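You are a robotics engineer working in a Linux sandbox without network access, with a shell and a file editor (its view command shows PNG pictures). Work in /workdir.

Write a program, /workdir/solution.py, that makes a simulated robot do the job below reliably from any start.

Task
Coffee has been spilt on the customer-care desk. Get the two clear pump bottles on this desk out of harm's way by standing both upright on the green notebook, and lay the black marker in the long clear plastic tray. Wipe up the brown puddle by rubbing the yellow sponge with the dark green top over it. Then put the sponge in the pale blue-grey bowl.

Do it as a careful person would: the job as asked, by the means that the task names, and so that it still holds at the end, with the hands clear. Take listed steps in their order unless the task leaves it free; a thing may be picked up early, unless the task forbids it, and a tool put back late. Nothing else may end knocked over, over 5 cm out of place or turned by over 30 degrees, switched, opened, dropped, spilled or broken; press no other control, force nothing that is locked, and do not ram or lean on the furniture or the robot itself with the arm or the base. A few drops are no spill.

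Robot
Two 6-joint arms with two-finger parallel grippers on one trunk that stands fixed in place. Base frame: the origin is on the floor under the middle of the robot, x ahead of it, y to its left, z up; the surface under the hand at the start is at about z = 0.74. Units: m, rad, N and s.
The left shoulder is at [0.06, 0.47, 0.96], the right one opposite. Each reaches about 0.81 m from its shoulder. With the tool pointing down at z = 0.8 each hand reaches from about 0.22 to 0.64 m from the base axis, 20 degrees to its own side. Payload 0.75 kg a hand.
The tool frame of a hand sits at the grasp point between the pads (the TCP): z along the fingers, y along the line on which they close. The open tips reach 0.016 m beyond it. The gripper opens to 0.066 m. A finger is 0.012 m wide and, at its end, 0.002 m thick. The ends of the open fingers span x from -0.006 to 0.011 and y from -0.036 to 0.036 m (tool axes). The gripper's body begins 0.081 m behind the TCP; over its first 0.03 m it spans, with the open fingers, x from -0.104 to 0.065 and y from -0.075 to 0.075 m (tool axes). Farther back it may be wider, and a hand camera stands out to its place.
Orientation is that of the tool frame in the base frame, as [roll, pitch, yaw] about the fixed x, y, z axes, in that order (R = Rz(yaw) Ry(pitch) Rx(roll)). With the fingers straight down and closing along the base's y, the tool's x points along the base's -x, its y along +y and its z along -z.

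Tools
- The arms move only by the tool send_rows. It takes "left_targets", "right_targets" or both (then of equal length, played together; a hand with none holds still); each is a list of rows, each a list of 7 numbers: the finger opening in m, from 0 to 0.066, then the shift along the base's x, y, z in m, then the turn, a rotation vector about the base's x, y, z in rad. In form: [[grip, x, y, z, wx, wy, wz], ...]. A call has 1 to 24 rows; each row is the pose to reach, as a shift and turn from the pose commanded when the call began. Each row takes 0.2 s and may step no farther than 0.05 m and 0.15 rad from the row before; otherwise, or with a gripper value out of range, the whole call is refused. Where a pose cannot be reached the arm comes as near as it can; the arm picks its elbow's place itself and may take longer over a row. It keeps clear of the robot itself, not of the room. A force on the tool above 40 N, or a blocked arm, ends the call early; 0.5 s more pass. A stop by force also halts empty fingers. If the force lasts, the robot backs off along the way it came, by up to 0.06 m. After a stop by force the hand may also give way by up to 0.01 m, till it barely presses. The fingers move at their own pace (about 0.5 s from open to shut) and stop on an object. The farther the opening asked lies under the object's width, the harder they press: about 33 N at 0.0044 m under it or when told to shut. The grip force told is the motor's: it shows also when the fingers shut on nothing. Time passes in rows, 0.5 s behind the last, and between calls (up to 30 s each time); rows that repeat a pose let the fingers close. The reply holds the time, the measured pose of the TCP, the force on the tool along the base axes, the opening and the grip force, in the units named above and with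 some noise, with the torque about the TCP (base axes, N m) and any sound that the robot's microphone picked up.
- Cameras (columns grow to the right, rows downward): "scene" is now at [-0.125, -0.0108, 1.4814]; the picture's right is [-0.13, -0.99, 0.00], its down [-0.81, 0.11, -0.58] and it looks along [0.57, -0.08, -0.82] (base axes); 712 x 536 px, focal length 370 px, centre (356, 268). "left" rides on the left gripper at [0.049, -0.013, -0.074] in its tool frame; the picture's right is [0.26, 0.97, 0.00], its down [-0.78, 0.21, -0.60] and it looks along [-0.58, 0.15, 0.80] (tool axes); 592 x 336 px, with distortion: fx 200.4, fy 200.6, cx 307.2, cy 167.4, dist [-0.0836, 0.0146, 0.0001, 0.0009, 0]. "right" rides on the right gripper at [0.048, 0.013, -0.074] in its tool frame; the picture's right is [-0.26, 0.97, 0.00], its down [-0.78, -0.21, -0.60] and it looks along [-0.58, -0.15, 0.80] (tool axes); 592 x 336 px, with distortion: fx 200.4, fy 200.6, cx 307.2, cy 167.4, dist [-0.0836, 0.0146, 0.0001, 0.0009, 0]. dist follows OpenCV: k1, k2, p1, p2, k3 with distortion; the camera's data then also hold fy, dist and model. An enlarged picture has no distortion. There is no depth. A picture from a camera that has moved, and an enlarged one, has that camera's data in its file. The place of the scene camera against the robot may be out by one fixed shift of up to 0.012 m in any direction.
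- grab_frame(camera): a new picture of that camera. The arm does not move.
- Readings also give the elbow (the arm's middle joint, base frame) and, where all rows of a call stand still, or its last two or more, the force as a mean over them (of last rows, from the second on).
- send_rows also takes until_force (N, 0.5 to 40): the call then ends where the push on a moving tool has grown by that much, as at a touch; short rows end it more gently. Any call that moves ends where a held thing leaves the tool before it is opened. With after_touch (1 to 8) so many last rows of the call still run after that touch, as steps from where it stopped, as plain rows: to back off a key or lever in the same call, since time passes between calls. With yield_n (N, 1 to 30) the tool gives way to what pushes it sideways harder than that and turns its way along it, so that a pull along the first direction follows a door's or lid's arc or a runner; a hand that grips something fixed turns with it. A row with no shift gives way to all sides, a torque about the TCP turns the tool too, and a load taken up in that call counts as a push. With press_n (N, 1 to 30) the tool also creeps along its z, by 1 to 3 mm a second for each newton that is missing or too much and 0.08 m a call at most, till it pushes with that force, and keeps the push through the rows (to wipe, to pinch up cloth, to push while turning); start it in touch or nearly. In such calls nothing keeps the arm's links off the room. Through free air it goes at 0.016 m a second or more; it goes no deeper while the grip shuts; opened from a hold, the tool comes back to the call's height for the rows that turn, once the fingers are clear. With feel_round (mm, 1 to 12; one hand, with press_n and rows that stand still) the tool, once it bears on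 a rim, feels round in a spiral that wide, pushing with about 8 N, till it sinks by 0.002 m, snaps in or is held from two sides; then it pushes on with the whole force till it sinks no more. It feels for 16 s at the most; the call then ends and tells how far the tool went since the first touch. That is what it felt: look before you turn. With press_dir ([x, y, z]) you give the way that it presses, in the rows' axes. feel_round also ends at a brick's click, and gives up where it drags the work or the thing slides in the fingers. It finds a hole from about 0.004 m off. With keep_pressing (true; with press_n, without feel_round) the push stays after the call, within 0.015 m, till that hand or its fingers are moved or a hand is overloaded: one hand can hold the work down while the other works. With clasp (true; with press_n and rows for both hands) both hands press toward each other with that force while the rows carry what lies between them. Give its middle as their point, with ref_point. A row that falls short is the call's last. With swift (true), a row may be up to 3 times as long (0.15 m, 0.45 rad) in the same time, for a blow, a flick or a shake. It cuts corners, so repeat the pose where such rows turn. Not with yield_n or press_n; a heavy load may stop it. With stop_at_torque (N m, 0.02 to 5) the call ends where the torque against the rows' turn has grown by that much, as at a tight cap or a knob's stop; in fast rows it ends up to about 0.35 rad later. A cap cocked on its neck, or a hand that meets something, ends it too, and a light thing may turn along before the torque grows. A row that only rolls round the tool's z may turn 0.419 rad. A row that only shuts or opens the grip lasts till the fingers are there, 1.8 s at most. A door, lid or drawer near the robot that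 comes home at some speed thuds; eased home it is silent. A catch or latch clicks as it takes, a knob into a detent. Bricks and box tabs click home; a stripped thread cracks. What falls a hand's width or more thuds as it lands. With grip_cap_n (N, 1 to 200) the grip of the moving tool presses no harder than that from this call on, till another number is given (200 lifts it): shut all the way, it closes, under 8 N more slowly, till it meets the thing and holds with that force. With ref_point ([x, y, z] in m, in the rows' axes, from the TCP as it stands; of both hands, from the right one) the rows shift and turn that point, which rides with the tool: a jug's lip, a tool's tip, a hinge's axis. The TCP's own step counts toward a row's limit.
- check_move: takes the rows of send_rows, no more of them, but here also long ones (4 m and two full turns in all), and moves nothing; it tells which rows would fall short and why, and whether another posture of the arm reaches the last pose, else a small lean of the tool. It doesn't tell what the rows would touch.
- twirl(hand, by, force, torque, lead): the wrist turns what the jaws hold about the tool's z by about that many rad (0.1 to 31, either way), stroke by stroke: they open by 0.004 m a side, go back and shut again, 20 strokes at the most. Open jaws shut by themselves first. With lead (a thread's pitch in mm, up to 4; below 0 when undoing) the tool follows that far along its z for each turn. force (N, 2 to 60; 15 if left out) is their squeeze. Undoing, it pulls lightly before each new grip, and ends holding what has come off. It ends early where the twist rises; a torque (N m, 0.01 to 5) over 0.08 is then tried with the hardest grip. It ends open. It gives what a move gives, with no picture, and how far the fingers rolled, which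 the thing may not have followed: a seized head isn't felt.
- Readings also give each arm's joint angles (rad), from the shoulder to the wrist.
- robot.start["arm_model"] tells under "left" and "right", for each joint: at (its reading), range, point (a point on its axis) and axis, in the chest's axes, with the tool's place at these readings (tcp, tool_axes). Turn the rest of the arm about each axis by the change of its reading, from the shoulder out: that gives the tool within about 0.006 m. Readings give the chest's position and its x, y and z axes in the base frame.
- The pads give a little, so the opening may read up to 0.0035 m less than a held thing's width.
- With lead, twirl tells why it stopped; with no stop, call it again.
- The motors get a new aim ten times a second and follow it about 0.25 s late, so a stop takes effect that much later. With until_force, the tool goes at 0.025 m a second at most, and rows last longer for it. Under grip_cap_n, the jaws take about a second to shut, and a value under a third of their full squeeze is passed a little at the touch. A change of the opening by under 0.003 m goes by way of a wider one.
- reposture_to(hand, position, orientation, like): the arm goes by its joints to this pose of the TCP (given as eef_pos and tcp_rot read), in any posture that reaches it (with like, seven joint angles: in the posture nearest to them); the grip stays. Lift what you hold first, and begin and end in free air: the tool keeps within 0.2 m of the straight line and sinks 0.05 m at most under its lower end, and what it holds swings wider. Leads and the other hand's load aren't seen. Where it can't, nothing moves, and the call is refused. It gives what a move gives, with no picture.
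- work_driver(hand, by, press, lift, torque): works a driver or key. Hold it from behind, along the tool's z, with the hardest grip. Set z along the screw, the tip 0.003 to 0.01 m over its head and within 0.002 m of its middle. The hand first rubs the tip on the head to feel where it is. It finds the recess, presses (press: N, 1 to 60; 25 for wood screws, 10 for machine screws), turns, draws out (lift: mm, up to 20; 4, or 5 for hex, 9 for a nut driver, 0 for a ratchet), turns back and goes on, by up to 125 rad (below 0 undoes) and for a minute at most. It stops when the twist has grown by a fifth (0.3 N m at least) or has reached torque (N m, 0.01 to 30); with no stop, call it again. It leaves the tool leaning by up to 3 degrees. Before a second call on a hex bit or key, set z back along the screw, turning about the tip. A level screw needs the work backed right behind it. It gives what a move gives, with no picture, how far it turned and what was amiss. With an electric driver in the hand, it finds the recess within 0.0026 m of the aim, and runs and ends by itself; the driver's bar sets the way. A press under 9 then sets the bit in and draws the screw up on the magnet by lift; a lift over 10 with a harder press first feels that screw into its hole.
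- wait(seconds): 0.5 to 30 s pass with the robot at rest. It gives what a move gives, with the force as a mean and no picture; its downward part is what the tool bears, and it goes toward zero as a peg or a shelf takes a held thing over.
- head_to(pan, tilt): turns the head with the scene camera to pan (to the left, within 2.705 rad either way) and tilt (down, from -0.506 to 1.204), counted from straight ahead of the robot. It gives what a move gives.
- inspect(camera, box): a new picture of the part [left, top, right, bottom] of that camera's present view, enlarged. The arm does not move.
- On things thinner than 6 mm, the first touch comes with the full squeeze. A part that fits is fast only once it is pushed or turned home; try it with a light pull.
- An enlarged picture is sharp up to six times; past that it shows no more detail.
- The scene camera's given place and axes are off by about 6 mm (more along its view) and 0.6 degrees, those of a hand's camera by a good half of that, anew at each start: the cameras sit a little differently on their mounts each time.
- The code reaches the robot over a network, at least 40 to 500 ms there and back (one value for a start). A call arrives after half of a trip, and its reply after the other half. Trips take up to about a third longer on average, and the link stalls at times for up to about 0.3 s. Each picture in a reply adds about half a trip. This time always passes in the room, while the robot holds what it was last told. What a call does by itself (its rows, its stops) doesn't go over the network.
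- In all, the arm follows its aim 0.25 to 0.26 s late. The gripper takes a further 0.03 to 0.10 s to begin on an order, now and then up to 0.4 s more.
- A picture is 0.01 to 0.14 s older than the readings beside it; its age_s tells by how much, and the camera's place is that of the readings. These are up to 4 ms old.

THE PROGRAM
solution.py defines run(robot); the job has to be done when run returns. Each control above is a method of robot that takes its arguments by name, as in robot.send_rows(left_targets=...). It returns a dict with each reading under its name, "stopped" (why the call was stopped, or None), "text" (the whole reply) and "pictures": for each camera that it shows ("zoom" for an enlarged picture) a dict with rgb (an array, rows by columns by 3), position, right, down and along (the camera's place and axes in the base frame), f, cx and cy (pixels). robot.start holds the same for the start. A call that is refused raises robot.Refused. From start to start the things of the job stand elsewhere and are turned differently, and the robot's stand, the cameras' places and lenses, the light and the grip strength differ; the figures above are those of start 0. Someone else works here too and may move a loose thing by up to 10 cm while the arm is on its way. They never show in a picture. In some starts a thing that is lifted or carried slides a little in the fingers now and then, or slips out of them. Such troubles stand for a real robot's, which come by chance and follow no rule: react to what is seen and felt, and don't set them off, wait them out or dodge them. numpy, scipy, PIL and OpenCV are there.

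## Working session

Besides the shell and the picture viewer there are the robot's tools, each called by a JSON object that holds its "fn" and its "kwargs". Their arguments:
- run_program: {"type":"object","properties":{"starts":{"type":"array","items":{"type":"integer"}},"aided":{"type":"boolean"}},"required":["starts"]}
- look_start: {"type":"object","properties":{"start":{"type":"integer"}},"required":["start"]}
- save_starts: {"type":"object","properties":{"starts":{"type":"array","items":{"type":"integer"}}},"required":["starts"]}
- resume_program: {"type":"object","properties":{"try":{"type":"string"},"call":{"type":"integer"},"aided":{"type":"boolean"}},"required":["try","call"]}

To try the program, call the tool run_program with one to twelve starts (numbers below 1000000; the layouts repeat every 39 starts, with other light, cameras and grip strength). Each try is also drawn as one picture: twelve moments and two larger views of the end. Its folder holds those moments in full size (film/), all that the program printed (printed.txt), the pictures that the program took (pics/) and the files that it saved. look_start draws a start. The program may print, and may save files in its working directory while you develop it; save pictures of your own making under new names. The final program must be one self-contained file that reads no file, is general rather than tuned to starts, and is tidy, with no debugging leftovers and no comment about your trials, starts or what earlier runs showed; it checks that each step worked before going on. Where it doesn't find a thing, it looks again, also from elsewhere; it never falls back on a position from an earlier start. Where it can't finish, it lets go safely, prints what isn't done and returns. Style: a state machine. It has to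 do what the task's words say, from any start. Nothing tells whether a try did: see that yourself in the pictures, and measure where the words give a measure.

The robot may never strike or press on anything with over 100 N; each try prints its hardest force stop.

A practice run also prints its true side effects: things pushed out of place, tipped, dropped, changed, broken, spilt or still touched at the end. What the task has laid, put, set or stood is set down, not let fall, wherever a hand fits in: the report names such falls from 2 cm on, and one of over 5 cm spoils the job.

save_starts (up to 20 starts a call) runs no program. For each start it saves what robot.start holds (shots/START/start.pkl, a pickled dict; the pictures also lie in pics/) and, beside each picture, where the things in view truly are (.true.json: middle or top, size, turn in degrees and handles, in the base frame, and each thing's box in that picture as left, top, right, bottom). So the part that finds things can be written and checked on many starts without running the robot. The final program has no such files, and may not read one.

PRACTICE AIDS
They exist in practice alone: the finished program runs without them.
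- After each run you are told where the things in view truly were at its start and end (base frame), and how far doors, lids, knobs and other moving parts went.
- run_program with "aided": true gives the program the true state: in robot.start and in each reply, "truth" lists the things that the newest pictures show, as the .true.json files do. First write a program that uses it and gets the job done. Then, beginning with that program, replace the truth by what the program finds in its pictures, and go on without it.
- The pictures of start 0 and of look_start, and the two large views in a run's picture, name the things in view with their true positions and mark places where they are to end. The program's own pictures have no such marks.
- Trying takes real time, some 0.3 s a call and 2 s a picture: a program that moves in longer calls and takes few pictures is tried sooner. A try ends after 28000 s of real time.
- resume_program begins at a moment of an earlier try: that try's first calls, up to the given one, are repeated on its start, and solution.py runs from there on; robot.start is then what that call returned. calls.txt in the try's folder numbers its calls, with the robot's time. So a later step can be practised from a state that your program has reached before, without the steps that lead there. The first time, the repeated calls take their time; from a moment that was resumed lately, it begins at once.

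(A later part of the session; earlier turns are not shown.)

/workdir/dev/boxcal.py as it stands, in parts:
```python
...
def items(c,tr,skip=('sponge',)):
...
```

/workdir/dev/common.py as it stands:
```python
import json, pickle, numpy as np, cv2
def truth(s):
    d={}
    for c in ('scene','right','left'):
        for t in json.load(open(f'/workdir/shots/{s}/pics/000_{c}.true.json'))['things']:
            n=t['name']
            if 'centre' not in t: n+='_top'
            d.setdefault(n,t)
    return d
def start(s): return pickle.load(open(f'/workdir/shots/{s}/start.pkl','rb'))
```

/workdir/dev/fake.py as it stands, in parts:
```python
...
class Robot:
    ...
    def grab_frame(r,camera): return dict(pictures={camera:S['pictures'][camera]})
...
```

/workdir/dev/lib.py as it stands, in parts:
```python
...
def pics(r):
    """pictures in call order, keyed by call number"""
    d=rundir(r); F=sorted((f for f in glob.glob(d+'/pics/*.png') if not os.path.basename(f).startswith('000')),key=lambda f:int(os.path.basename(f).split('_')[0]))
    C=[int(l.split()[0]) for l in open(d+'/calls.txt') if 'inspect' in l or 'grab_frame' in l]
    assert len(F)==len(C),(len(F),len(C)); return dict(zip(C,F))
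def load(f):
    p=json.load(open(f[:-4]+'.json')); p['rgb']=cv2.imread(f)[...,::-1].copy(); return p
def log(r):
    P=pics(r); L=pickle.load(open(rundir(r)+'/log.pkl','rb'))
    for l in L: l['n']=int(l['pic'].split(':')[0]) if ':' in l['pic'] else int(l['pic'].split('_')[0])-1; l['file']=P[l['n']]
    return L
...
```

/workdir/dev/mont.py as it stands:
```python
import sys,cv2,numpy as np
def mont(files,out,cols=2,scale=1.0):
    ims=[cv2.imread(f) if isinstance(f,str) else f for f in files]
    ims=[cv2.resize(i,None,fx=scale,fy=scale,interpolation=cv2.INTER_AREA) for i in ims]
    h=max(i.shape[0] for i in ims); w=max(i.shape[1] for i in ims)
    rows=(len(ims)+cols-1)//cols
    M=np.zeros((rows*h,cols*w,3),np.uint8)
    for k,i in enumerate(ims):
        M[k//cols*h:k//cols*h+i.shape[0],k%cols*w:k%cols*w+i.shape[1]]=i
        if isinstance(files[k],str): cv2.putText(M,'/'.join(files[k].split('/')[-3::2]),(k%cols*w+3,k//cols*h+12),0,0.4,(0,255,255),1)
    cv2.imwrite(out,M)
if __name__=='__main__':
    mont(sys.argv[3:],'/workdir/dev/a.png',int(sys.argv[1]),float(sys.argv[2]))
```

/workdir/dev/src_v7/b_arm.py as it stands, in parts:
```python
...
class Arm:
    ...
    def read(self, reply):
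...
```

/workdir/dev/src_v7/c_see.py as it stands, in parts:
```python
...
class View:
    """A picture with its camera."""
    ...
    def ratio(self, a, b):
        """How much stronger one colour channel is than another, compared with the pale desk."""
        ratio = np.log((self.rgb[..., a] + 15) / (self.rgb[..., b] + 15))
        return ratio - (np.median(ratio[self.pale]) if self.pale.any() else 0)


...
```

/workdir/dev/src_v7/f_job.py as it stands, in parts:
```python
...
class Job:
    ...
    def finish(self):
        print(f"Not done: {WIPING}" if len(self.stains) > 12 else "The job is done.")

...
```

View /workdir/dev/a.png

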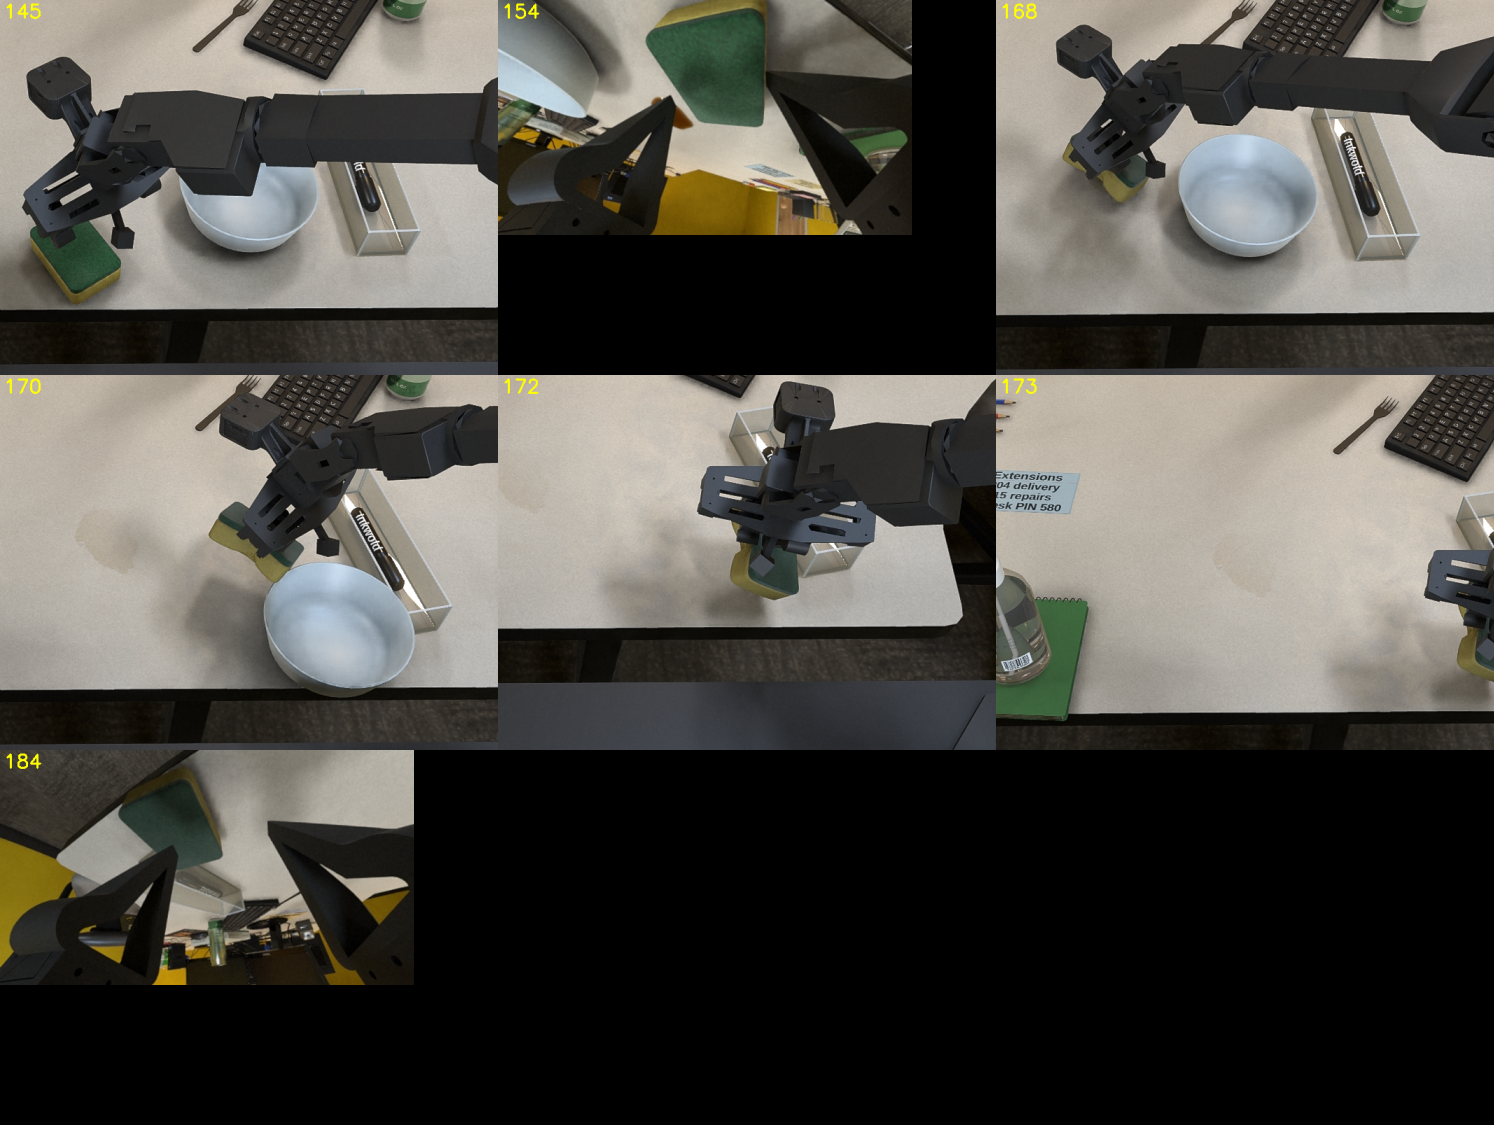

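```bash
cd /workdir/dev && cat > ../solution.py <<'EOF'
def run(robot):
    s=robot.start
    print({k:v for k,v in s.items() if k.startswith('right_')})
    for cam in ('scene','right'):
        r=robot.grab_frame(camera=cam)
        print([t for t in r.get('truth',[]) if t['name'] in('sponge','plastic bowl')])
EOF
cat > t32.py <<'EOF'
from lib import *
# hand camera poses give the read TCP
for r in sys.argv[1:]:
    P=pics(r)
    for n,f in P.items():
        if n>140 and 'zoom' not in f and 'scene' not in f:
            p=json.load(open(f[:-4]+'.json')); print(n,os.path.basename(f),np.round(p['position'],3))
EOF
python t32.py 041_start1002 | head
```

```text
146 176_right.png [ 0.26  -0.033  0.914]
148 178_right.png [ 0.274 -0.023  0.869]
150 180_right.png [ 0.273 -0.022  0.854]
154 184_right.png [ 0.262 -0.01   0.834]
184 219_right.png [ 0.249 -0.234  0.87 ]
198 233_left.png [0.319 0.271 1.105]
201 236_right.png [ 0.317 -0.271  1.106]
220 256_left.png [0.319 0.272 1.107]
223 259_right.png [ 0.32  -0.272  1.104]
242 279_left.png [0.321 0.272 1.105]
```

{"fn": "resume_program", "kwargs": {"try": "041_start1002", "call": 167, "aided": true}}

```text
start 1002: the program ran to its end; ended at 353 s after 2 calls; force stops 0; side effects: sponge is still touched; picture: runs/042_start1002/film.png
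truly, at the start (base frame, m): front sanitizer bottle middle [0.564, 0.069, 0.835], turned 179.0 degrees; notebook middle [0.353, 0.266, 0.746], turned 177.0 degrees; back sanitizer bottle middle [0.61, -0.05, 0.831], turned 81.0 degrees; marker middle [0.53, -0.233, 0.749], turned -180.0 degrees; acrylic pen tray top [0.452, -0.33, 0.743], turned 180.0 degrees; sponge middle [0.339, 0.007, 0.756]; plastic bowl middle [0.384, -0.172, 0.768], turned 105.0 degrees; front sanitizer bottle pump middle [0.567, 0.072, 0.95], slid to -0.0 (shut 0.0, open 0.013); back sanitizer bottle pump middle [0.61, -0.046, 0.942], slid to -0.0 (shut 0.0, open 0.013); acrylic pen tray middle [0.452, -0.33, 0.764], turned 180.0 degrees; marker cap middle [0.529, -0.281, 0.75], turned -180.0 degrees; extension card middle [0.61, 0.26, 0.74], turned -94.0 degrees; control key middle [0.641, -0.334, 0.754], slid to 0.0 (shut 0.0, open 0.003); caps key middle [0.666, -0.306, 0.756], slid to 0.0 (shut 0.0, open 0.003); shift key middle [0.659, -0.324, 0.755], slid to 0.0 (shut 0.0, open 0.003); tab key middle [0.675, -0.289, 0.757], slid to 0.0 (shut 0.0, open 0.003)
truly, at the end (base frame, m): front sanitizer bottle middle [0.356, 0.31, 0.848], turned -171.0 degrees; notebook middle [0.353, 0.266, 0.746], turned 177.0 degrees; back sanitizer bottle middle [0.334, 0.223, 0.844], turned 112.0 degrees; marker middle [0.466, -0.339, 0.753], turned 91.0 degrees; acrylic pen tray top [0.452, -0.337, 0.743], turned -178.0 degrees; sponge middle [0.461, -0.035, 0.773]; plastic bowl middle [0.408, -0.19, 0.768], turned 105.0 degrees; front sanitizer bottle pump middle [0.359, 0.313, 0.963], slid to -0.0 (shut 0.0, open 0.013); acrylic pen tray middle [0.452, -0.337, 0.764], turned -178.0 degrees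; marker cap middle [0.418, -0.34, 0.754], turned 91.0 degrees; back sanitizer bottle pump middle [0.332, 0.227, 0.955], slid to -0.0 (shut 0.0, open 0.013); escape key middle [0.694, -0.252, 0.759], slid to 0.0 (shut 0.0, open 0.003); extension card middle [0.61, 0.26, 0.74], turned -94.0 degrees; plastic fork middle [0.736, -0.212, 0.744], turned 138.0 degrees; function one key middle [0.725, -0.274, 0.759], slid to 0.0 (shut 0.0, open 0.003); two key middle [0.713, -0.292, 0.758], slid to 0.0 (shut 0.0, open 0.003)
truly, parts that move: front sanitizer bottle pump slides from 0 (shut) to 13 (open) mm: -0 at the start, -0 to -0 on the way, -0 at the end; back sanitizer bottle pump slides from 0 (shut) to 13 (open) mm: -0 at the start, -0 to -0 on the way, -0 at the end; control key slides from 0 (shut) to 3 (open) mm: 0 at the start, 0 to 0 on the way, 0 at the end; caps key slides from 0 (shut) to 3 (open) mm: 0 at the start, 0 to 0 on the way, 0 at the end; shift key slides from 0 (shut) to 3 (open) mm: 0 at the start, 0 to 0 on the way, 0 at the end; tab key slides from 0 (shut) to 3 (open) mm: 0 at the start, 0 to 0 on the way, 0 at the end; tick key slides from 0 (shut) to 3 (open) mm: 0 at the start, 0 to 0 on the way, 0 at the end; escape key slides from 0 (shut) to 3 (open) mm: 0 at the start, 0 to 0 on the way, 0 at the end
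{'right_eef_pos': [0.4475, -0.0332, 0.803], 'right_tcp_rot': [-3.138, 0.375, -2.351], 'right_ft_force': [10.5, 10.2, -1.7], 'right_wrist_torque': [-0.19, 0.14, 0.0], 'right_finger_gap': 0.0107, 'right_gripper_force': 7.6, 'right_joint angles': [0.853, 0.759, 0.0, 1.326, -0.042, 0.681, 0.091], 'right_elbow': [0.224, -0.2819, 1.1371]}
[{'name': 'sponge', 'centre': [0.461, -0.035, 0.774], 'corners': [[0.459, -0.089, 0.763], [0.513, -0.02, 0.779], [0.46, 0.019, 0.785], [0.408, -0.048, 0.768]], 'top_z': 0.808}, {'name': 'plastic bowl', 'centre': [0.408, -0.19, 0.768], 'size': [0.156, 0.152, 0.056], 'yaw': 105.0, 'tilt': 0, 'foot_top_z': [0.74, 0.796]}]
[{'name': 'sponge', 'centre': [0.461, -0.035, 0.773], 'corners': [[0.459, -0.089, 0.763], [0.513, -0.02, 0.779], [0.46, 0.019, 0.785], [0.408, -0.048, 0.768]], 'top_z': 0.808}, {'name': 'plastic bowl', 'centre': [0.408, -0.19, 0.768], 'size': [0.156, 0.152, 0.056], 'yaw': 105.0, 'tilt': 0, 'foot_top_z': [0.74, 0.796]}]
```

```bash
cd /workdir/runs && for r in 040_* 039_* 035_start10[0-5]; do echo -n "$r: "; awk '/STATE fetch_sponge/{f=1} /STATE shed/{f=0} f&&/gap/{ if ($(NF-1)<0.064) printf "%d/%s ", $(NF-1)*1000, $NF}' $r/out.txt | cut -c1-170; echo; done | grep -v '^$'
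```

```text
040_start106: 48/5.1 44/5.7 44/5.5 44/6.0 43/5.5 43/6.3 44/6.8 43/6.2 43/5.6 43/5.8 43/6.2 43/6.4 43/6.2 43/6.4 43/6.2 44/6.0 44/7.8 44/7.7 44/6.8 
040_start120: 47/5.0 47/5.2 47/4.6 47/4.6 47/4.5 47/4.8 48/5.1 48/5.8 47/4.4 48/4.9 47/4.2 47/4.3 47/4.6 47/4.4 47/5.3 48/5.1 48/5.2 48/5.2 
040_start121: 47/5.0 40/5.7 40/6.1 40/5.5 40/5.5 40/6.3 40/6.5 40/6.3 40/5.7 40/5.5 40/5.7 40/6.2 40/6.4 40/6.7 40/6.5 41/7.4 40/6.9 
040_start122: 49/4.7 48/3.9 48/4.6 48/4.6 48/4.5 48/4.6 48/5.2 48/4.6 48/5.1 48/4.6 48/4.6 48/4.8 48/4.4 48/4.3 48/5.6 49/5.9 48/5.7 
040_start123: 49/4.8 49/4.4 50/4.3 49/4.7 49/4.3 49/4.7 49/5.2 49/4.8 49/5.2 49/4.3 49/4.5 49/5.0 49/4.5 49/4.8 49/5.4 49/5.9 49/5.5 49/5.5 
040_start124: 49/5.0 48/4.9 48/4.9 48/4.9 48/4.7 48/4.0 48/4.5 48/4.8 48/4.3 48/4.2 48/4.2 48/4.4 48/4.9 48/5.5 48/5.0 48/5.3 48/4.2 48/4.3 48/4.1 48/4.4 48/4.6 48/5.7 48/5.2 48/5.8 48
040_start125: 49/4.4 47/4.4 47/5.1 47/4.1 47/4.6 48/5.2 48/5.7 48/6.0 48/5.6 48/5.1 47/5.5 47/5.0 47/4.9 47/4.7 47/4.5 48/5.0 48/5.3 48/5.3 
040_start126: 49/5.1 49/4.8 49/4.5 49/4.6 49/4.4 49/4.7 49/4.8 49/5.0 49/4.7 49/5.2 49/4.8 49/4.7 49/5.0 49/4.1 49/5.3 49/4.9 49/5.1 
040_start127: 49/5.1 49/4.6 49/4.1 49/4.1 49/4.1 49/5.1 49/4.7 49/4.7 49/4.8 49/4.7 49/5.0 49/4.6 49/4.8 49/4.2 49/4.7 49/5.2 49/5.8 49/4.9 49/4.5 
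040_start128: 50/4.1 48/4.3 48/4.9 48/4.6 48/4.7 48/5.2 48/4.9 48/5.1 48/4.7 48/4.5 48/4.0 48/4.7 48/4.2 48/4.0 48/4.5 49/5.1 49/6.0 49/5.5 
040_start129: 49/4.6 47/4.6 47/4.7 47/4.0 47/4.6 47/4.7 47/5.3 47/4.6 47/4.9 47/4.6 47/4.4 47/4.5 47/4.7 47/4.6 47/4.6 47/5.2 48/6.1 47/5.3 
040_start130: 50/4.5 50/4.5 50/4.6 49/4.4 49/4.9 49/5.1 49/5.3 49/5.0 49/5.6 49/4.8 49/4.5 49/4.6 49/4.4 49/4.8 49/4.8 49/5.6 49/6.6 49/5.8 49/4.9 
039_start103: 49/4.9 43/6.0 43/5.6 43/6.4 43/5.6 43/6.1 43/6.3 43/6.1 43/5.8 43/6.0 43/6.2 43/6.3 43/6.1 43/5.8 43/6.7 43/6.7 
039_start106: 48/5.4 44/6.3 44/6.0 44/6.0 44/6.5 44/6.8 44/6.6 44/6.4 44/6.1 44/5.9 44/6.4 44/5.7 44/6.0 44/6.2 44/6.4 44/6.4 44/6.5 44/6.8 
039_start112: 49/4.2 47/5.3 47/4.6 47/4.9 47/4.4 47/4.7 47/4.5 47/5.1 47/4.7 47/4.8 47/4.6 47/3.7 47/4.8 47/4.0 47/4.7 47/5.1 47/5.0 
039_start113: 48/5.0 44/6.0 43/6.4 43/5.7 43/5.9 43/6.3 43/6.5 43/6.0 43/5.7 43/6.5 43/5.6 43/5.7 43/6.1 43/6.2 43/6.1 43/6.4 43/6.1 43/6.5 
039_start114: 49/4.8 44/5.4 44/5.9 44/5.8 44/5.7 44/5.7 43/6.2 43/5.7 43/5.9 43/6.0 43/6.0 43/5.8 43/6.0 43/6.0 43/6.3 44/6.2 44/6.5 
039_start115: 48/4.6 46/4.5 46/5.1 46/4.1 46/3.8 46/5.2 46/4.7 46/5.2 46/5.2 46/4.6 46/4.2 46/4.2 46/4.5 46/4.2 46/5.3 46/5.4 46/5.6 46/5.5 
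039_start116: 48/4.6 51/4.3 41/5.5 41/5.7 41/6.1 42/6.4 42/6.9 42/6.0 42/6.2 41/6.0 41/5.4 41/6.2 41/5.5 41/6.0 41/6.5 42/7.2 42/7.6 
039_start117: 49/4.6 49/4.7 49/4.5 49/4.5 49/4.6 49/4.6 49/5.1 49/4.9 49/4.8 49/5.1 49/4.0 49/4.7 49/4.4 49/4.9 49/4.4 49/4.5 49/4.9 49/5.4 49/4.3 
039_start118: 47/5.2 47/4.3 47/4.2 47/5.0 47/4.5 47/4.8 47/4.8 47/5.2 47/4.5 47/4.9 47/4.5 47/4.9 47/4.6 47/4.5 47/4.8 47/4.6 47/4.8 
039_start119: 48/4.3 47/4.2 40/5.8 40/6.2 40/6.0 40/6.6 41/6.4 41/6.2 40/6.2 40/5.7 40/5.6 40/6.0 40/6.2 40/6.4 40/6.6 40/6.7 40/7.5 
035_start100: 47/4.8 47/5.2 47/5.3 47/4.9 47/5.4 47/5.5 47/5.9 47/5.2 47/5.2 47/4.5 47/4.7 47/4.6 47/5.0 47/4.6 47/5.4 47/5.2 47/6.3 47/5.5 
035_start101: 47/5.3 47/4.5 47/5.1 47/4.6 47/5.1 47/5.4 47/5.3 47/5.6 47/5.5 47/4.5 47/5.1 47/5.1 47/5.2 47/4.7 47/5.0 48/5.7 48/5.6 
035_start102: 46/5.0 46/4.8 46/4.3 46/4.8 46/4.7 46/4.5 46/4.4 46/5.2 46/4.9 46/5.0 46/4.1 46/4.6 46/4.3 46/5.0 46/5.1 46/5.3 46/5.7 46/5.9 46/5.8 
035_start103: 47/5.4 47/4.8 47/5.0 47/5.1 47/4.9 47/5.2 47/5.7 47/5.3 47/5.1 47/5.1 47/4.8 47/5.4 47/5.0 47/5.3 47/4.9 47/5.6 48/6.2 47/5.2 
035_start104: 47/5.3 47/5.3 47/5.5 47/5.6 47/5.2 47/5.2 47/5.2 47/5.7 47/4.8 47/5.5 47/5.1 47/5.2 47/5.0 47/5.3 47/5.3 
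035_start105: 47/4.6 47/4.1 47/4.3 47/4.5 47/4.3 47/4.1 46/4.6 46/5.0 47/5.2 47/4.6 47/5.3 47/5.1 47/4.7 47/4.8 47/4.8 47/5.0 47/4.5 47/4.7 47/5.1 47/5.1 
```

```bash
cd /workdir/runs/042_start1002 && ls pics | head; cd /workdir/dev; python - <<'EOF'
from lib import *
ims=[cv2.imread(f) for f in sorted(glob.glob('/workdir/runs/042_start1002/pics/*right.png'))]
cv2.imwrite('a.png',cv2.resize(ims[-1],None,fx=1.6,fy=1.6))
EOF
```

```text
202_scene.json
202_scene.png
203_right.json
203_right.png
```

View /workdir/dev/a.png

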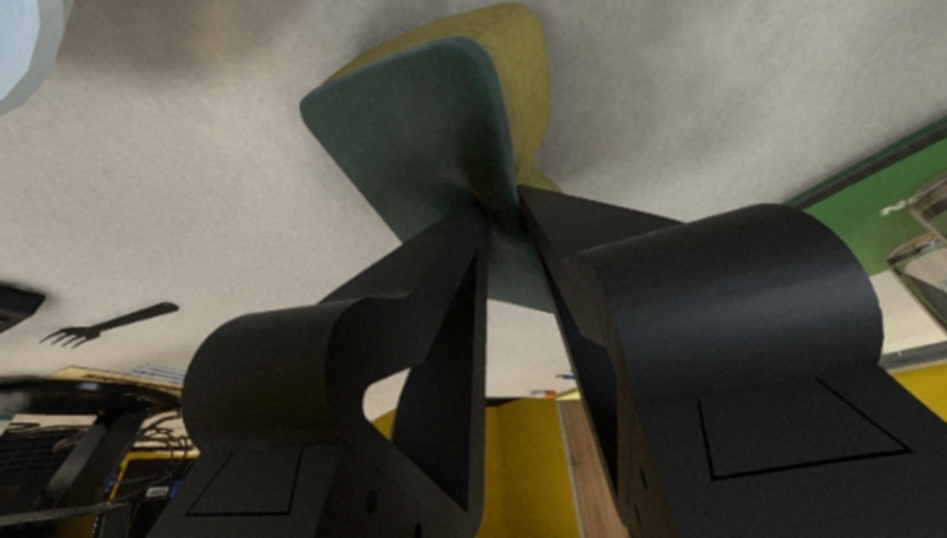

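{"fn": "resume_program", "kwargs": {"try": "041_start1002", "call": 156, "aided": true}}

```text
start 1002: the program ran to its end; ended at 318 s after 2 calls; force stops 0; side effects: sponge is still touched; sponge was laid on the spill, not wiped over it; picture: runs/043_start1002/film.png
truly, at the start (base frame, m): front sanitizer bottle middle [0.564, 0.069, 0.835], turned 179.0 degrees; notebook middle [0.353, 0.266, 0.746], turned 177.0 degrees; back sanitizer bottle middle [0.61, -0.05, 0.831], turned 81.0 degrees; marker middle [0.53, -0.233, 0.749], turned -180.0 degrees; acrylic pen tray top [0.452, -0.33, 0.743], turned 180.0 degrees; sponge middle [0.339, 0.007, 0.756]; plastic bowl middle [0.384, -0.172, 0.768], turned 105.0 degrees; front sanitizer bottle pump middle [0.567, 0.072, 0.95], slid to -0.0 (shut 0.0, open 0.013); back sanitizer bottle pump middle [0.61, -0.046, 0.942], slid to -0.0 (shut 0.0, open 0.013); acrylic pen tray middle [0.452, -0.33, 0.764], turned 180.0 degrees; marker cap middle [0.529, -0.281, 0.75], turned -180.0 degrees; extension card middle [0.61, 0.26, 0.74], turned -94.0 degrees; control key middle [0.641, -0.334, 0.754], slid to 0.0 (shut 0.0, open 0.003); caps key middle [0.666, -0.306, 0.756], slid to 0.0 (shut 0.0, open 0.003); shift key middle [0.659, -0.324, 0.755], slid to 0.0 (shut 0.0, open 0.003); tab key middle [0.675, -0.289, 0.757], slid to 0.0 (shut 0.0, open 0.003)
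truly, at the end (base frame, m): front sanitizer bottle middle [0.356, 0.31, 0.848], turned -171.0 degrees; notebook middle [0.353, 0.266, 0.746], turned 177.0 degrees; back sanitizer bottle middle [0.334, 0.223, 0.844], turned 112.0 degrees; acrylic pen tray top [0.452, -0.337, 0.743], turned -178.0 degrees; sponge middle [0.349, -0.002, 0.758]; plastic bowl middle [0.408, -0.19, 0.768], turned 105.0 degrees; front sanitizer bottle pump middle [0.359, 0.313, 0.963], slid to -0.0 (shut 0.0, open 0.013); back sanitizer bottle pump middle [0.332, 0.227, 0.955], slid to -0.0 (shut 0.0, open 0.013); marker cap middle [0.418, -0.34, 0.754], turned 91.0 degrees; acrylic pen tray middle [0.452, -0.337, 0.764], turned -178.0 degrees; extension card middle [0.61, 0.26, 0.74], turned -94.0 degrees; escape key middle [0.694, -0.252, 0.759], slid to 0.0 (shut 0.0, open 0.003); shift key middle [0.659, -0.324, 0.755], slid to 0.0 (shut 0.0, open 0.003); plastic fork middle [0.736, -0.212, 0.744], turned 138.0 degrees
truly, parts that move: front sanitizer bottle pump slides from 0 (shut) to 13 (open) mm: -0 at the start, -0 to -0 on the way, -0 at the end; back sanitizer bottle pump slides from 0 (shut) to 13 (open) mm: -0 at the start, -0 to -0 on the way, -0 at the end; control key slides from 0 (shut) to 3 (open) mm: 0 at the start, 0 to 0 on the way, 0 at the end; caps key slides from 0 (shut) to 3 (open) mm: 0 at the start, 0 to 0 on the way, 0 at the end; shift key slides from 0 (shut) to 3 (open) mm: 0 at the start, 0 to 0 on the way, 0 at the end; tab key slides from 0 (shut) to 3 (open) mm: 0 at the start, 0 to 0 on the way, 0 at the end; tick key slides from 0 (shut) to 3 (open) mm: 0 at the start, 0 to 0 on the way, 0 at the end; escape key slides from 0 (shut) to 3 (open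) mm: 0 at the start, 0 to 0 on the way, 0 at the end
{'right_eef_pos': [0.3468, -0.006, 0.7728], 'right_tcp_rot': [3.14, 0.356, -2.564], 'right_ft_force': [2.8, 2.3, 1.4], 'right_wrist_torque': [-0.38, 0.17, -0.11], 'right_finger_gap': 0.0659, 'right_gripper_force': 0.6, 'right_joint angles': [1.077, 0.735, 0.0, 1.491, -0.286, 0.621, 0.707], 'right_elbow': [0.176, -0.2539, 1.1431]}
[{'name': 'sponge', 'centre': [0.349, -0.002, 0.758], 'corners': [[0.334, -0.054, 0.767], [0.403, -0.001, 0.768], [0.366, 0.05, 0.749], [0.294, -0.005, 0.752]], 'top_z': 0.779}, {'name': 'plastic bowl', 'centre': [0.408, -0.19, 0.768], 'size': [0.156, 0.152, 0.056], 'yaw': 105.0, 'tilt': 0, 'foot_top_z': [0.74, 0.796]}]
[{'name': 'sponge', 'centre': [0.349, -0.002, 0.758], 'corners': [[0.334, -0.054, 0.767], [0.403, -0.001, 0.768], [0.366, 0.05, 0.749], [0.294, -0.005, 0.752]], 'top_z': 0.779}, {'name': 'plastic bowl', 'centre': [0.408, -0.19, 0.768], 'size': [0.156, 0.152, 0.056], 'yaw': 105.0, 'tilt': 0, 'foot_top_z': [0.74, 0.796]}]
```

{"fn": "resume_program", "kwargs": {"try": "041_start1002", "call": 163, "aided": true}}

```text
start 1002: the program ran to its end; ended at 336 s after 2 calls; force stops 0; side effects: sponge is still touched; picture: runs/044_start1002/film.png
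truly, at the start (base frame, m): front sanitizer bottle middle [0.564, 0.069, 0.835], turned 179.0 degrees; notebook middle [0.353, 0.266, 0.746], turned 177.0 degrees; back sanitizer bottle middle [0.61, -0.05, 0.831], turned 81.0 degrees; marker middle [0.53, -0.233, 0.749], turned -180.0 degrees; acrylic pen tray top [0.452, -0.33, 0.743], turned 180.0 degrees; sponge middle [0.339, 0.007, 0.756]; plastic bowl middle [0.384, -0.172, 0.768], turned 105.0 degrees; front sanitizer bottle pump middle [0.567, 0.072, 0.95], slid to -0.0 (shut 0.0, open 0.013); back sanitizer bottle pump middle [0.61, -0.046, 0.942], slid to -0.0 (shut 0.0, open 0.013); acrylic pen tray middle [0.452, -0.33, 0.764], turned 180.0 degrees; marker cap middle [0.529, -0.281, 0.75], turned -180.0 degrees; extension card middle [0.61, 0.26, 0.74], turned -94.0 degrees; control key middle [0.641, -0.334, 0.754], slid to 0.0 (shut 0.0, open 0.003); caps key middle [0.666, -0.306, 0.756], slid to 0.0 (shut 0.0, open 0.003); shift key middle [0.659, -0.324, 0.755], slid to 0.0 (shut 0.0, open 0.003); tab key middle [0.675, -0.289, 0.757], slid to 0.0 (shut 0.0, open 0.003)
truly, at the end (base frame, m): front sanitizer bottle middle [0.356, 0.31, 0.848], turned -171.0 degrees; notebook middle [0.353, 0.266, 0.746], turned 177.0 degrees; back sanitizer bottle middle [0.334, 0.223, 0.844], turned 112.0 degrees; marker middle [0.466, -0.339, 0.753], turned 91.0 degrees; acrylic pen tray top [0.452, -0.337, 0.743], turned -178.0 degrees; sponge middle [0.555, -0.041, 0.757]; plastic bowl middle [0.408, -0.19, 0.768], turned 105.0 degrees; front sanitizer bottle pump middle [0.359, 0.313, 0.963], slid to -0.0 (shut 0.0, open 0.013); plastic fork middle [0.736, -0.212, 0.744], turned 138.0 degrees;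 extension card middle [0.61, 0.26, 0.74], turned -94.0 degrees; acrylic pen tray middle [0.452, -0.337, 0.764], turned -178.0 degrees; back sanitizer bottle pump middle [0.332, 0.227, 0.955], slid to -0.0 (shut 0.0, open 0.013); marker cap middle [0.418, -0.34, 0.754], turned 91.0 degrees; space key middle [0.739, -0.401, 0.754], slid to 0.0 (shut 0.0, open 0.003); call card middle [0.934, -0.176, 0.74], turned -126.0 degrees
truly, parts that move: front sanitizer bottle pump slides from 0 (shut) to 13 (open) mm: -0 at the start, -0 to -0 on the way, -0 at the end; back sanitizer bottle pump slides from 0 (shut) to 13 (open) mm: -0 at the start, -0 to -0 on the way, -0 at the end; control key slides from 0 (shut) to 3 (open) mm: 0 at the start, 0 to 0 on the way, 0 at the end; caps key slides from 0 (shut) to 3 (open) mm: 0 at the start, 0 to 0 on the way, 0 at the end; shift key slides from 0 (shut) to 3 (open) mm: 0 at the start, 0 to 0 on the way, 0 at the end; tab key slides from 0 (shut) to 3 (open) mm: 0 at the start, 0 to 0 on the way, 0 at the end; space key slides from 0 (shut) to 3 (open) mm: 0 at the start, 0 to 0 on the way, 0 at the end
{'right_eef_pos': [0.5398, -0.0335, 0.7777], 'right_tcp_rot': [3.138, 0.368, -2.353], 'right_ft_force': [0.0, 2.7, 0.6], 'right_mean force': [-2.04, -1.51, 0.92], 'right_wrist_torque': [-0.29, 0.12, 0.0], 'right_finger_gap': 0.0107, 'right_gripper_force': 7.0, 'right_joint angles': [0.731, 1.061, 0.0, 0.815, 0.031, 0.899, -0.075], 'right_elbow': [0.277, -0.2761, 1.0539]}
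[{'name': 'sponge', 'centre': [0.555, -0.041, 0.757], 'corners': [[0.547, -0.095, 0.744], [0.606, -0.028, 0.769], [0.559, 0.013, 0.748], [0.502, -0.053, 0.746]], 'top_z': 0.777}, {'name': 'plastic bowl', 'centre': [0.408, -0.19, 0.768], 'size': [0.156, 0.152, 0.056], 'yaw': 105.0, 'tilt': 0, 'foot_top_z': [0.74, 0.796]}]
[{'name': 'sponge', 'centre': [0.555, -0.041, 0.757], 'corners': [[0.547, -0.095, 0.744], [0.606, -0.028, 0.769], [0.559, 0.013, 0.748], [0.502, -0.053, 0.746]], 'top_z': 0.777}, {'name': 'plastic bowl', 'centre': [0.408, -0.19, 0.768], 'size': [0.156, 0.152, 0.056], 'yaw': 105.0, 'tilt': 0, 'foot_top_z': [0.74, 0.796]}]
```

```bash
cd /workdir/dev; python - <<'EOF'
from lib import *
ims=[cv2.imread(sorted(glob.glob(f'/workdir/runs/{r}_start1002/pics/*right.png'))[-1]) for r in('043','044')]
P=pics('041_start1002')
mont([cv2.imread(P[150]),cv2.imread(P[154])]+ims,'a.png',2,1.2)
EOF
```

```text
(no output)
```

View /workdir/dev/a.png

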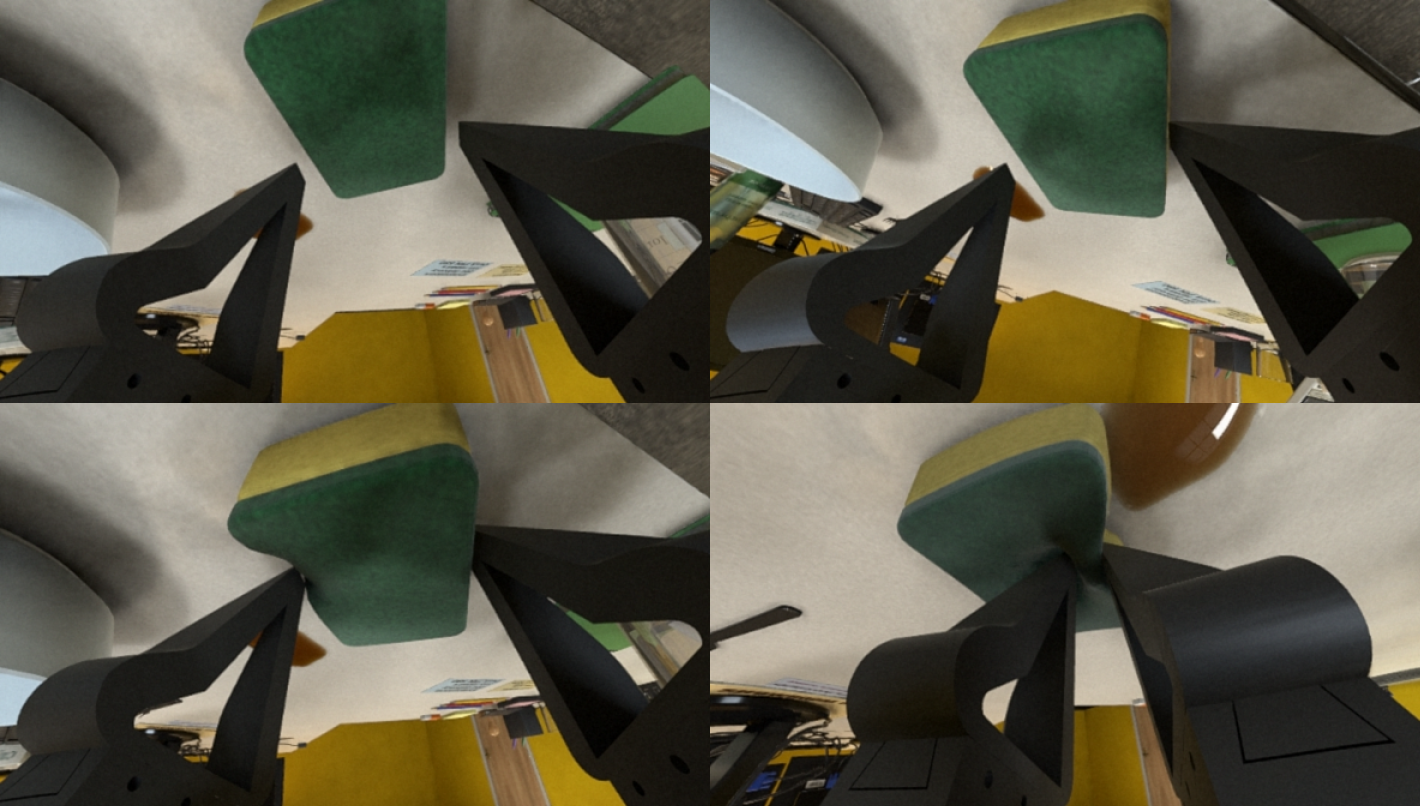

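```bash
cd /workdir/dev; cat > t33.py <<'EOF'
from lib import *
import re
for pre in sys.argv[1:]:
  for d in sorted(glob.glob(f'/workdir/runs/{pre}_*')):
    r=os.path.basename(d)
    try: L=pickle.load(open(d+'/log.pkl','rb'))
    except Exception: continue
    txt=open(d+'/out.txt').read().split('\n')
    for l in L:
        if l.get('state')=='stow_sponge' and l['thing']=='bowl':
            n=int(l['pic'].split(':')[0]); s=l['T']['sponge']; c=np.array(s['corners'])
            g=[t for t in txt if t and ' go ' in t and int(t.split()[0])<=n][-1]
            v=re.findall(r'\[([^\]]*)\]',g); z=float(v[0].split()[2])+float(v[1].split()[2])/1000
            e=[c[1]-c[0],c[2]-c[1]]; e2=[c[2]-c[3],c[3]-c[0]]
            t=sorted([(np.linalg.norm(a+b),np.degrees(np.arcsin((a+b)[2]/np.linalg.norm(a+b)))) for a,b in zip(e,e2)])
            print(r,n,'tcp %.3f'%z,'centre under %.0f'%(1000*(z-s['centre'][2])),'lowest under %.0f'%(1000*(z-2*s['centre'][2]+s['top_z'])),'roll %.0f pitch %.0f'%(t[0][1],t[1][1]),g.split()[-2:],re.findall(r' p\d+',g)); break
EOF
python t33.py 035 039 040
```

```text
035_start100 171 tcp 0.789 centre under 12 lowest under 30 roll -20 pitch 1 ['0.0473', '4.5'] [' p79']
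035_start101 153 tcp 0.789 centre under 10 lowest under 27 roll 11 pitch -8 ['0.0478', '4.5'] [' p89']
035_start102 160 tcp 0.792 centre under 13 lowest under 31 roll 1 pitch -13 ['0.0462', '5.0'] [' p79']
035_start103 153 tcp 0.789 centre under 12 lowest under 29 roll 0 pitch 0 ['0.0473', '5.1'] [' p79']
035_start104 163 tcp 0.792 centre under 10 lowest under 29 roll 1 pitch 13 ['0.0476', '5.5'] [' p60']
035_start105 177 tcp 0.789 centre under 14 lowest under 31 roll 0 pitch 15 ['0.0472', '5.1'] [' p70']
035_start107 169 tcp 0.789 centre under 16 lowest under 34 roll 20 pitch 1 ['0.0469', '4.7'] [' p70']
035_start108 169 tcp 0.796 centre under 17 lowest under 35 roll 11 pitch 8 ['0.0474', '5.0'] [' p69']
035_start109 162 tcp 0.790 centre under 11 lowest under 34 roll 3 pitch 8 ['0.0472', '4.8'] [' p90']
035_start110 165 tcp 0.795 centre under 13 lowest under 31 roll 19 pitch 0 ['0.0469', '4.1'] [' p80']
035_start111 157 tcp 0.783 centre under 9 lowest under 25 roll 0 pitch 15 ['0.0474', '4.9'] [' p89']
039_start103 152 tcp 0.788 centre under 12 lowest under 29 roll 1 pitch 0 ['0.043', '5.8'] [' p80']
039_start106 156 tcp 0.788 centre under 11 lowest under 28 roll -21 pitch -0 ['0.0443', '5.9'] [' p90']
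039_start112 156 tcp 0.798 centre under 14 lowest under 32 roll -11 pitch 6 ['0.0477', '4.8'] [' p59']
039_start113 167 tcp 0.788 centre under 10 lowest under 28 roll 1 pitch -15 ['0.0437', '5.6'] [' p90']
039_start114 159 tcp 0.787 centre under 11 lowest under 29 roll -20 pitch -0 ['0.0438', '6.0'] [' p89']
039_start115 161 tcp 0.797 centre under 15 lowest under 34 roll -10 pitch 8 ['0.0462', '4.6'] [' p79']
039_start116 160 tcp 0.790 centre under 13 lowest under 31 roll 9 pitch 5 ['0.0418', '6.0'] [' p90']
039_start117 160 tcp 0.790 centre under 12 lowest under 29 roll -0 pitch -14 ['0.0498', '5.1'] [' p80']
039_start118 158 tcp 0.794 centre under 16 lowest under 33 roll 0 pitch -15 ['0.0474', '4.9'] [' p69']
039_start119 157 tcp 0.796 centre under 19 lowest under 37 roll -0 pitch -2 ['0.0403', '5.7'] [' p69']
040_start106 155 tcp 0.789 centre under 12 lowest under 30 roll -21 pitch -1 ['0.0439', '5.8'] [' p90']
040_start120 163 tcp 0.789 centre under 12 lowest under 31 roll 9 pitch -5 ['0.0478', '4.2'] [' p80']
040_start121 159 tcp 0.793 centre under 16 lowest under 34 roll 1 pitch 0 ['0.0403', '5.7'] [' p70']
040_start122 172 tcp 0.787 centre under 10 lowest under 28 roll 20 pitch 0 ['0.0486', '4.6'] [' p90']
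040_start123 155 tcp 0.784 centre under 9 lowest under 25 roll -12 pitch -7 ['0.049', '4.3'] [' p90']
040_start124 159 tcp 0.803 centre under 14 lowest under 32 roll 19 pitch -1 ['0.0483', '4.8'] [' p80']
040_start125 164 tcp 0.789 centre under 13 lowest under 30 roll -12 pitch -8 ['0.0477', '5.5'] [' p90']
040_start126 165 tcp 0.787 centre under 11 lowest under 30 roll 0 pitch 12 ['0.0498', '5.2'] [' p90']
040_start127 161 tcp 0.789 centre under 10 lowest under 26 roll -0 pitch -15 ['0.0499', '4.7'] [' p89']
040_start128 155 tcp 0.788 centre under 11 lowest under 28 roll 0 pitch -15 ['0.0488', '4.5'] [' p89']
040_start129 156 tcp 0.792 centre under 14 lowest under 32 roll -20 pitch -0 ['0.0475', '4.6'] [' p79']
040_start130 159 tcp 0.787 centre under 10 lowest under 27 roll -21 pitch -1 ['0.049', '4.8'] [' p90']
```

```bash
cd /workdir/dev; cat > t34.py <<'EOF'
from lib import *
ims=[]
for d in sorted(glob.glob(f'/workdir/runs/{sys.argv[1]}_*')):
    r=os.path.basename(d); P=pics(r); n=173 if r=='041_start1002' else max(P)
    v=View(load(P[n])); im=cv2.imread(P[n])[168:368,256:456].copy()
    t=cv2.GaussianBlur(v.ratio(0,2),(0,0),1.5)[168:368,256:456]
    g=np.repeat(np.uint8(np.clip(t*1000+80,0,255))[...,None],3,2)
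    cv2.putText(im,r[9:],(3,15),0,.5,(255,0,0),1); ims.append(np.hstack([im,g]))
mont(ims,'a.png',3,1.0)
EOF
python t34.py 041
```

```text
(no output)
```

View /workdir/dev/a.png

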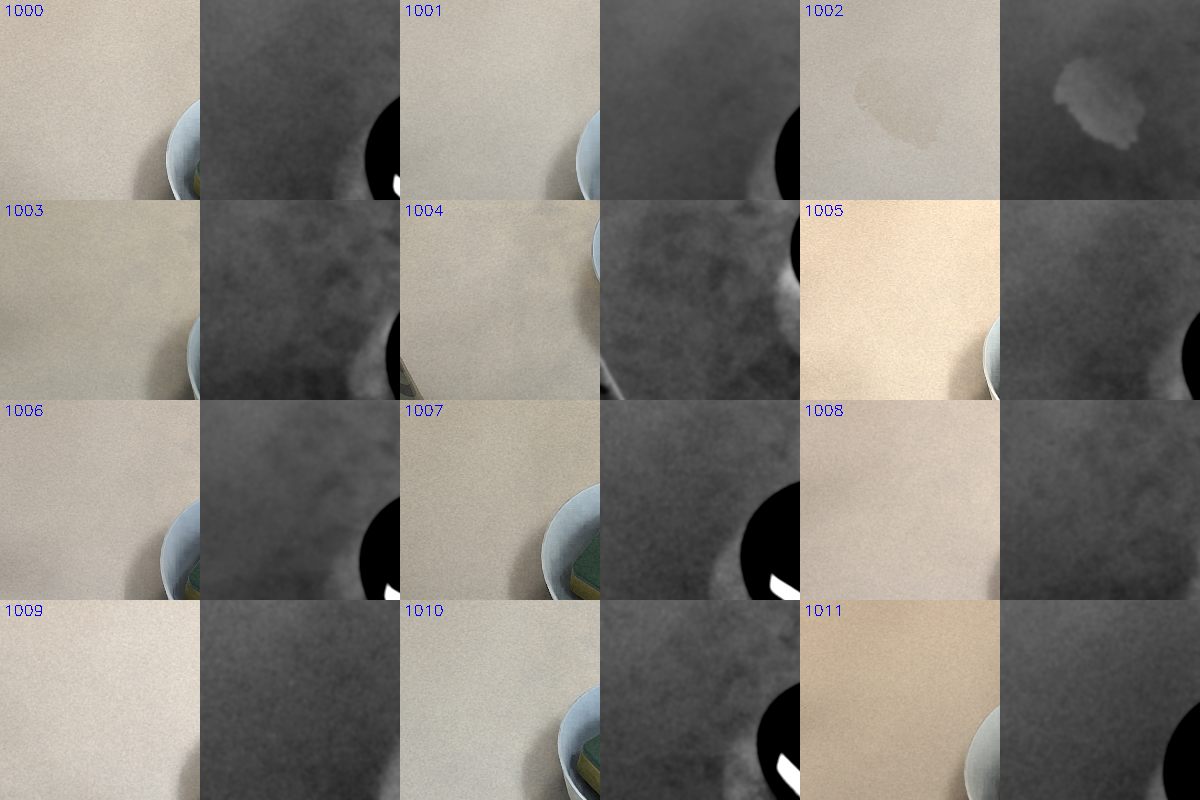

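```bash
cd /workdir/dev; cat > t35.py <<'EOF'
from lib import *
ims=[]
for pre in sys.argv[1:]:
  for d in sorted(glob.glob(f'/workdir/runs/{pre}_*')):
    r=os.path.basename(d)
    if 'job is done' not in open(d+'/printed.txt').read(): continue
    P=pics(r); n=max(P)
    v=View(load(P[n]))
    t=cv2.GaussianBlur(v.ratio(0,2),(0,0),1.5)[188:348,276:436]
    g=np.repeat(np.uint8(np.clip(t*1000+80,0,255))[...,None],3,2)
    cv2.putText(g,r[9:],(3,15),0,.5,(0,255,255),1); ims.append(g)
mont(ims,'a.png',9,0.9)
EOF
python t35.py 034 035 039 040
```

```text
(no output)
```

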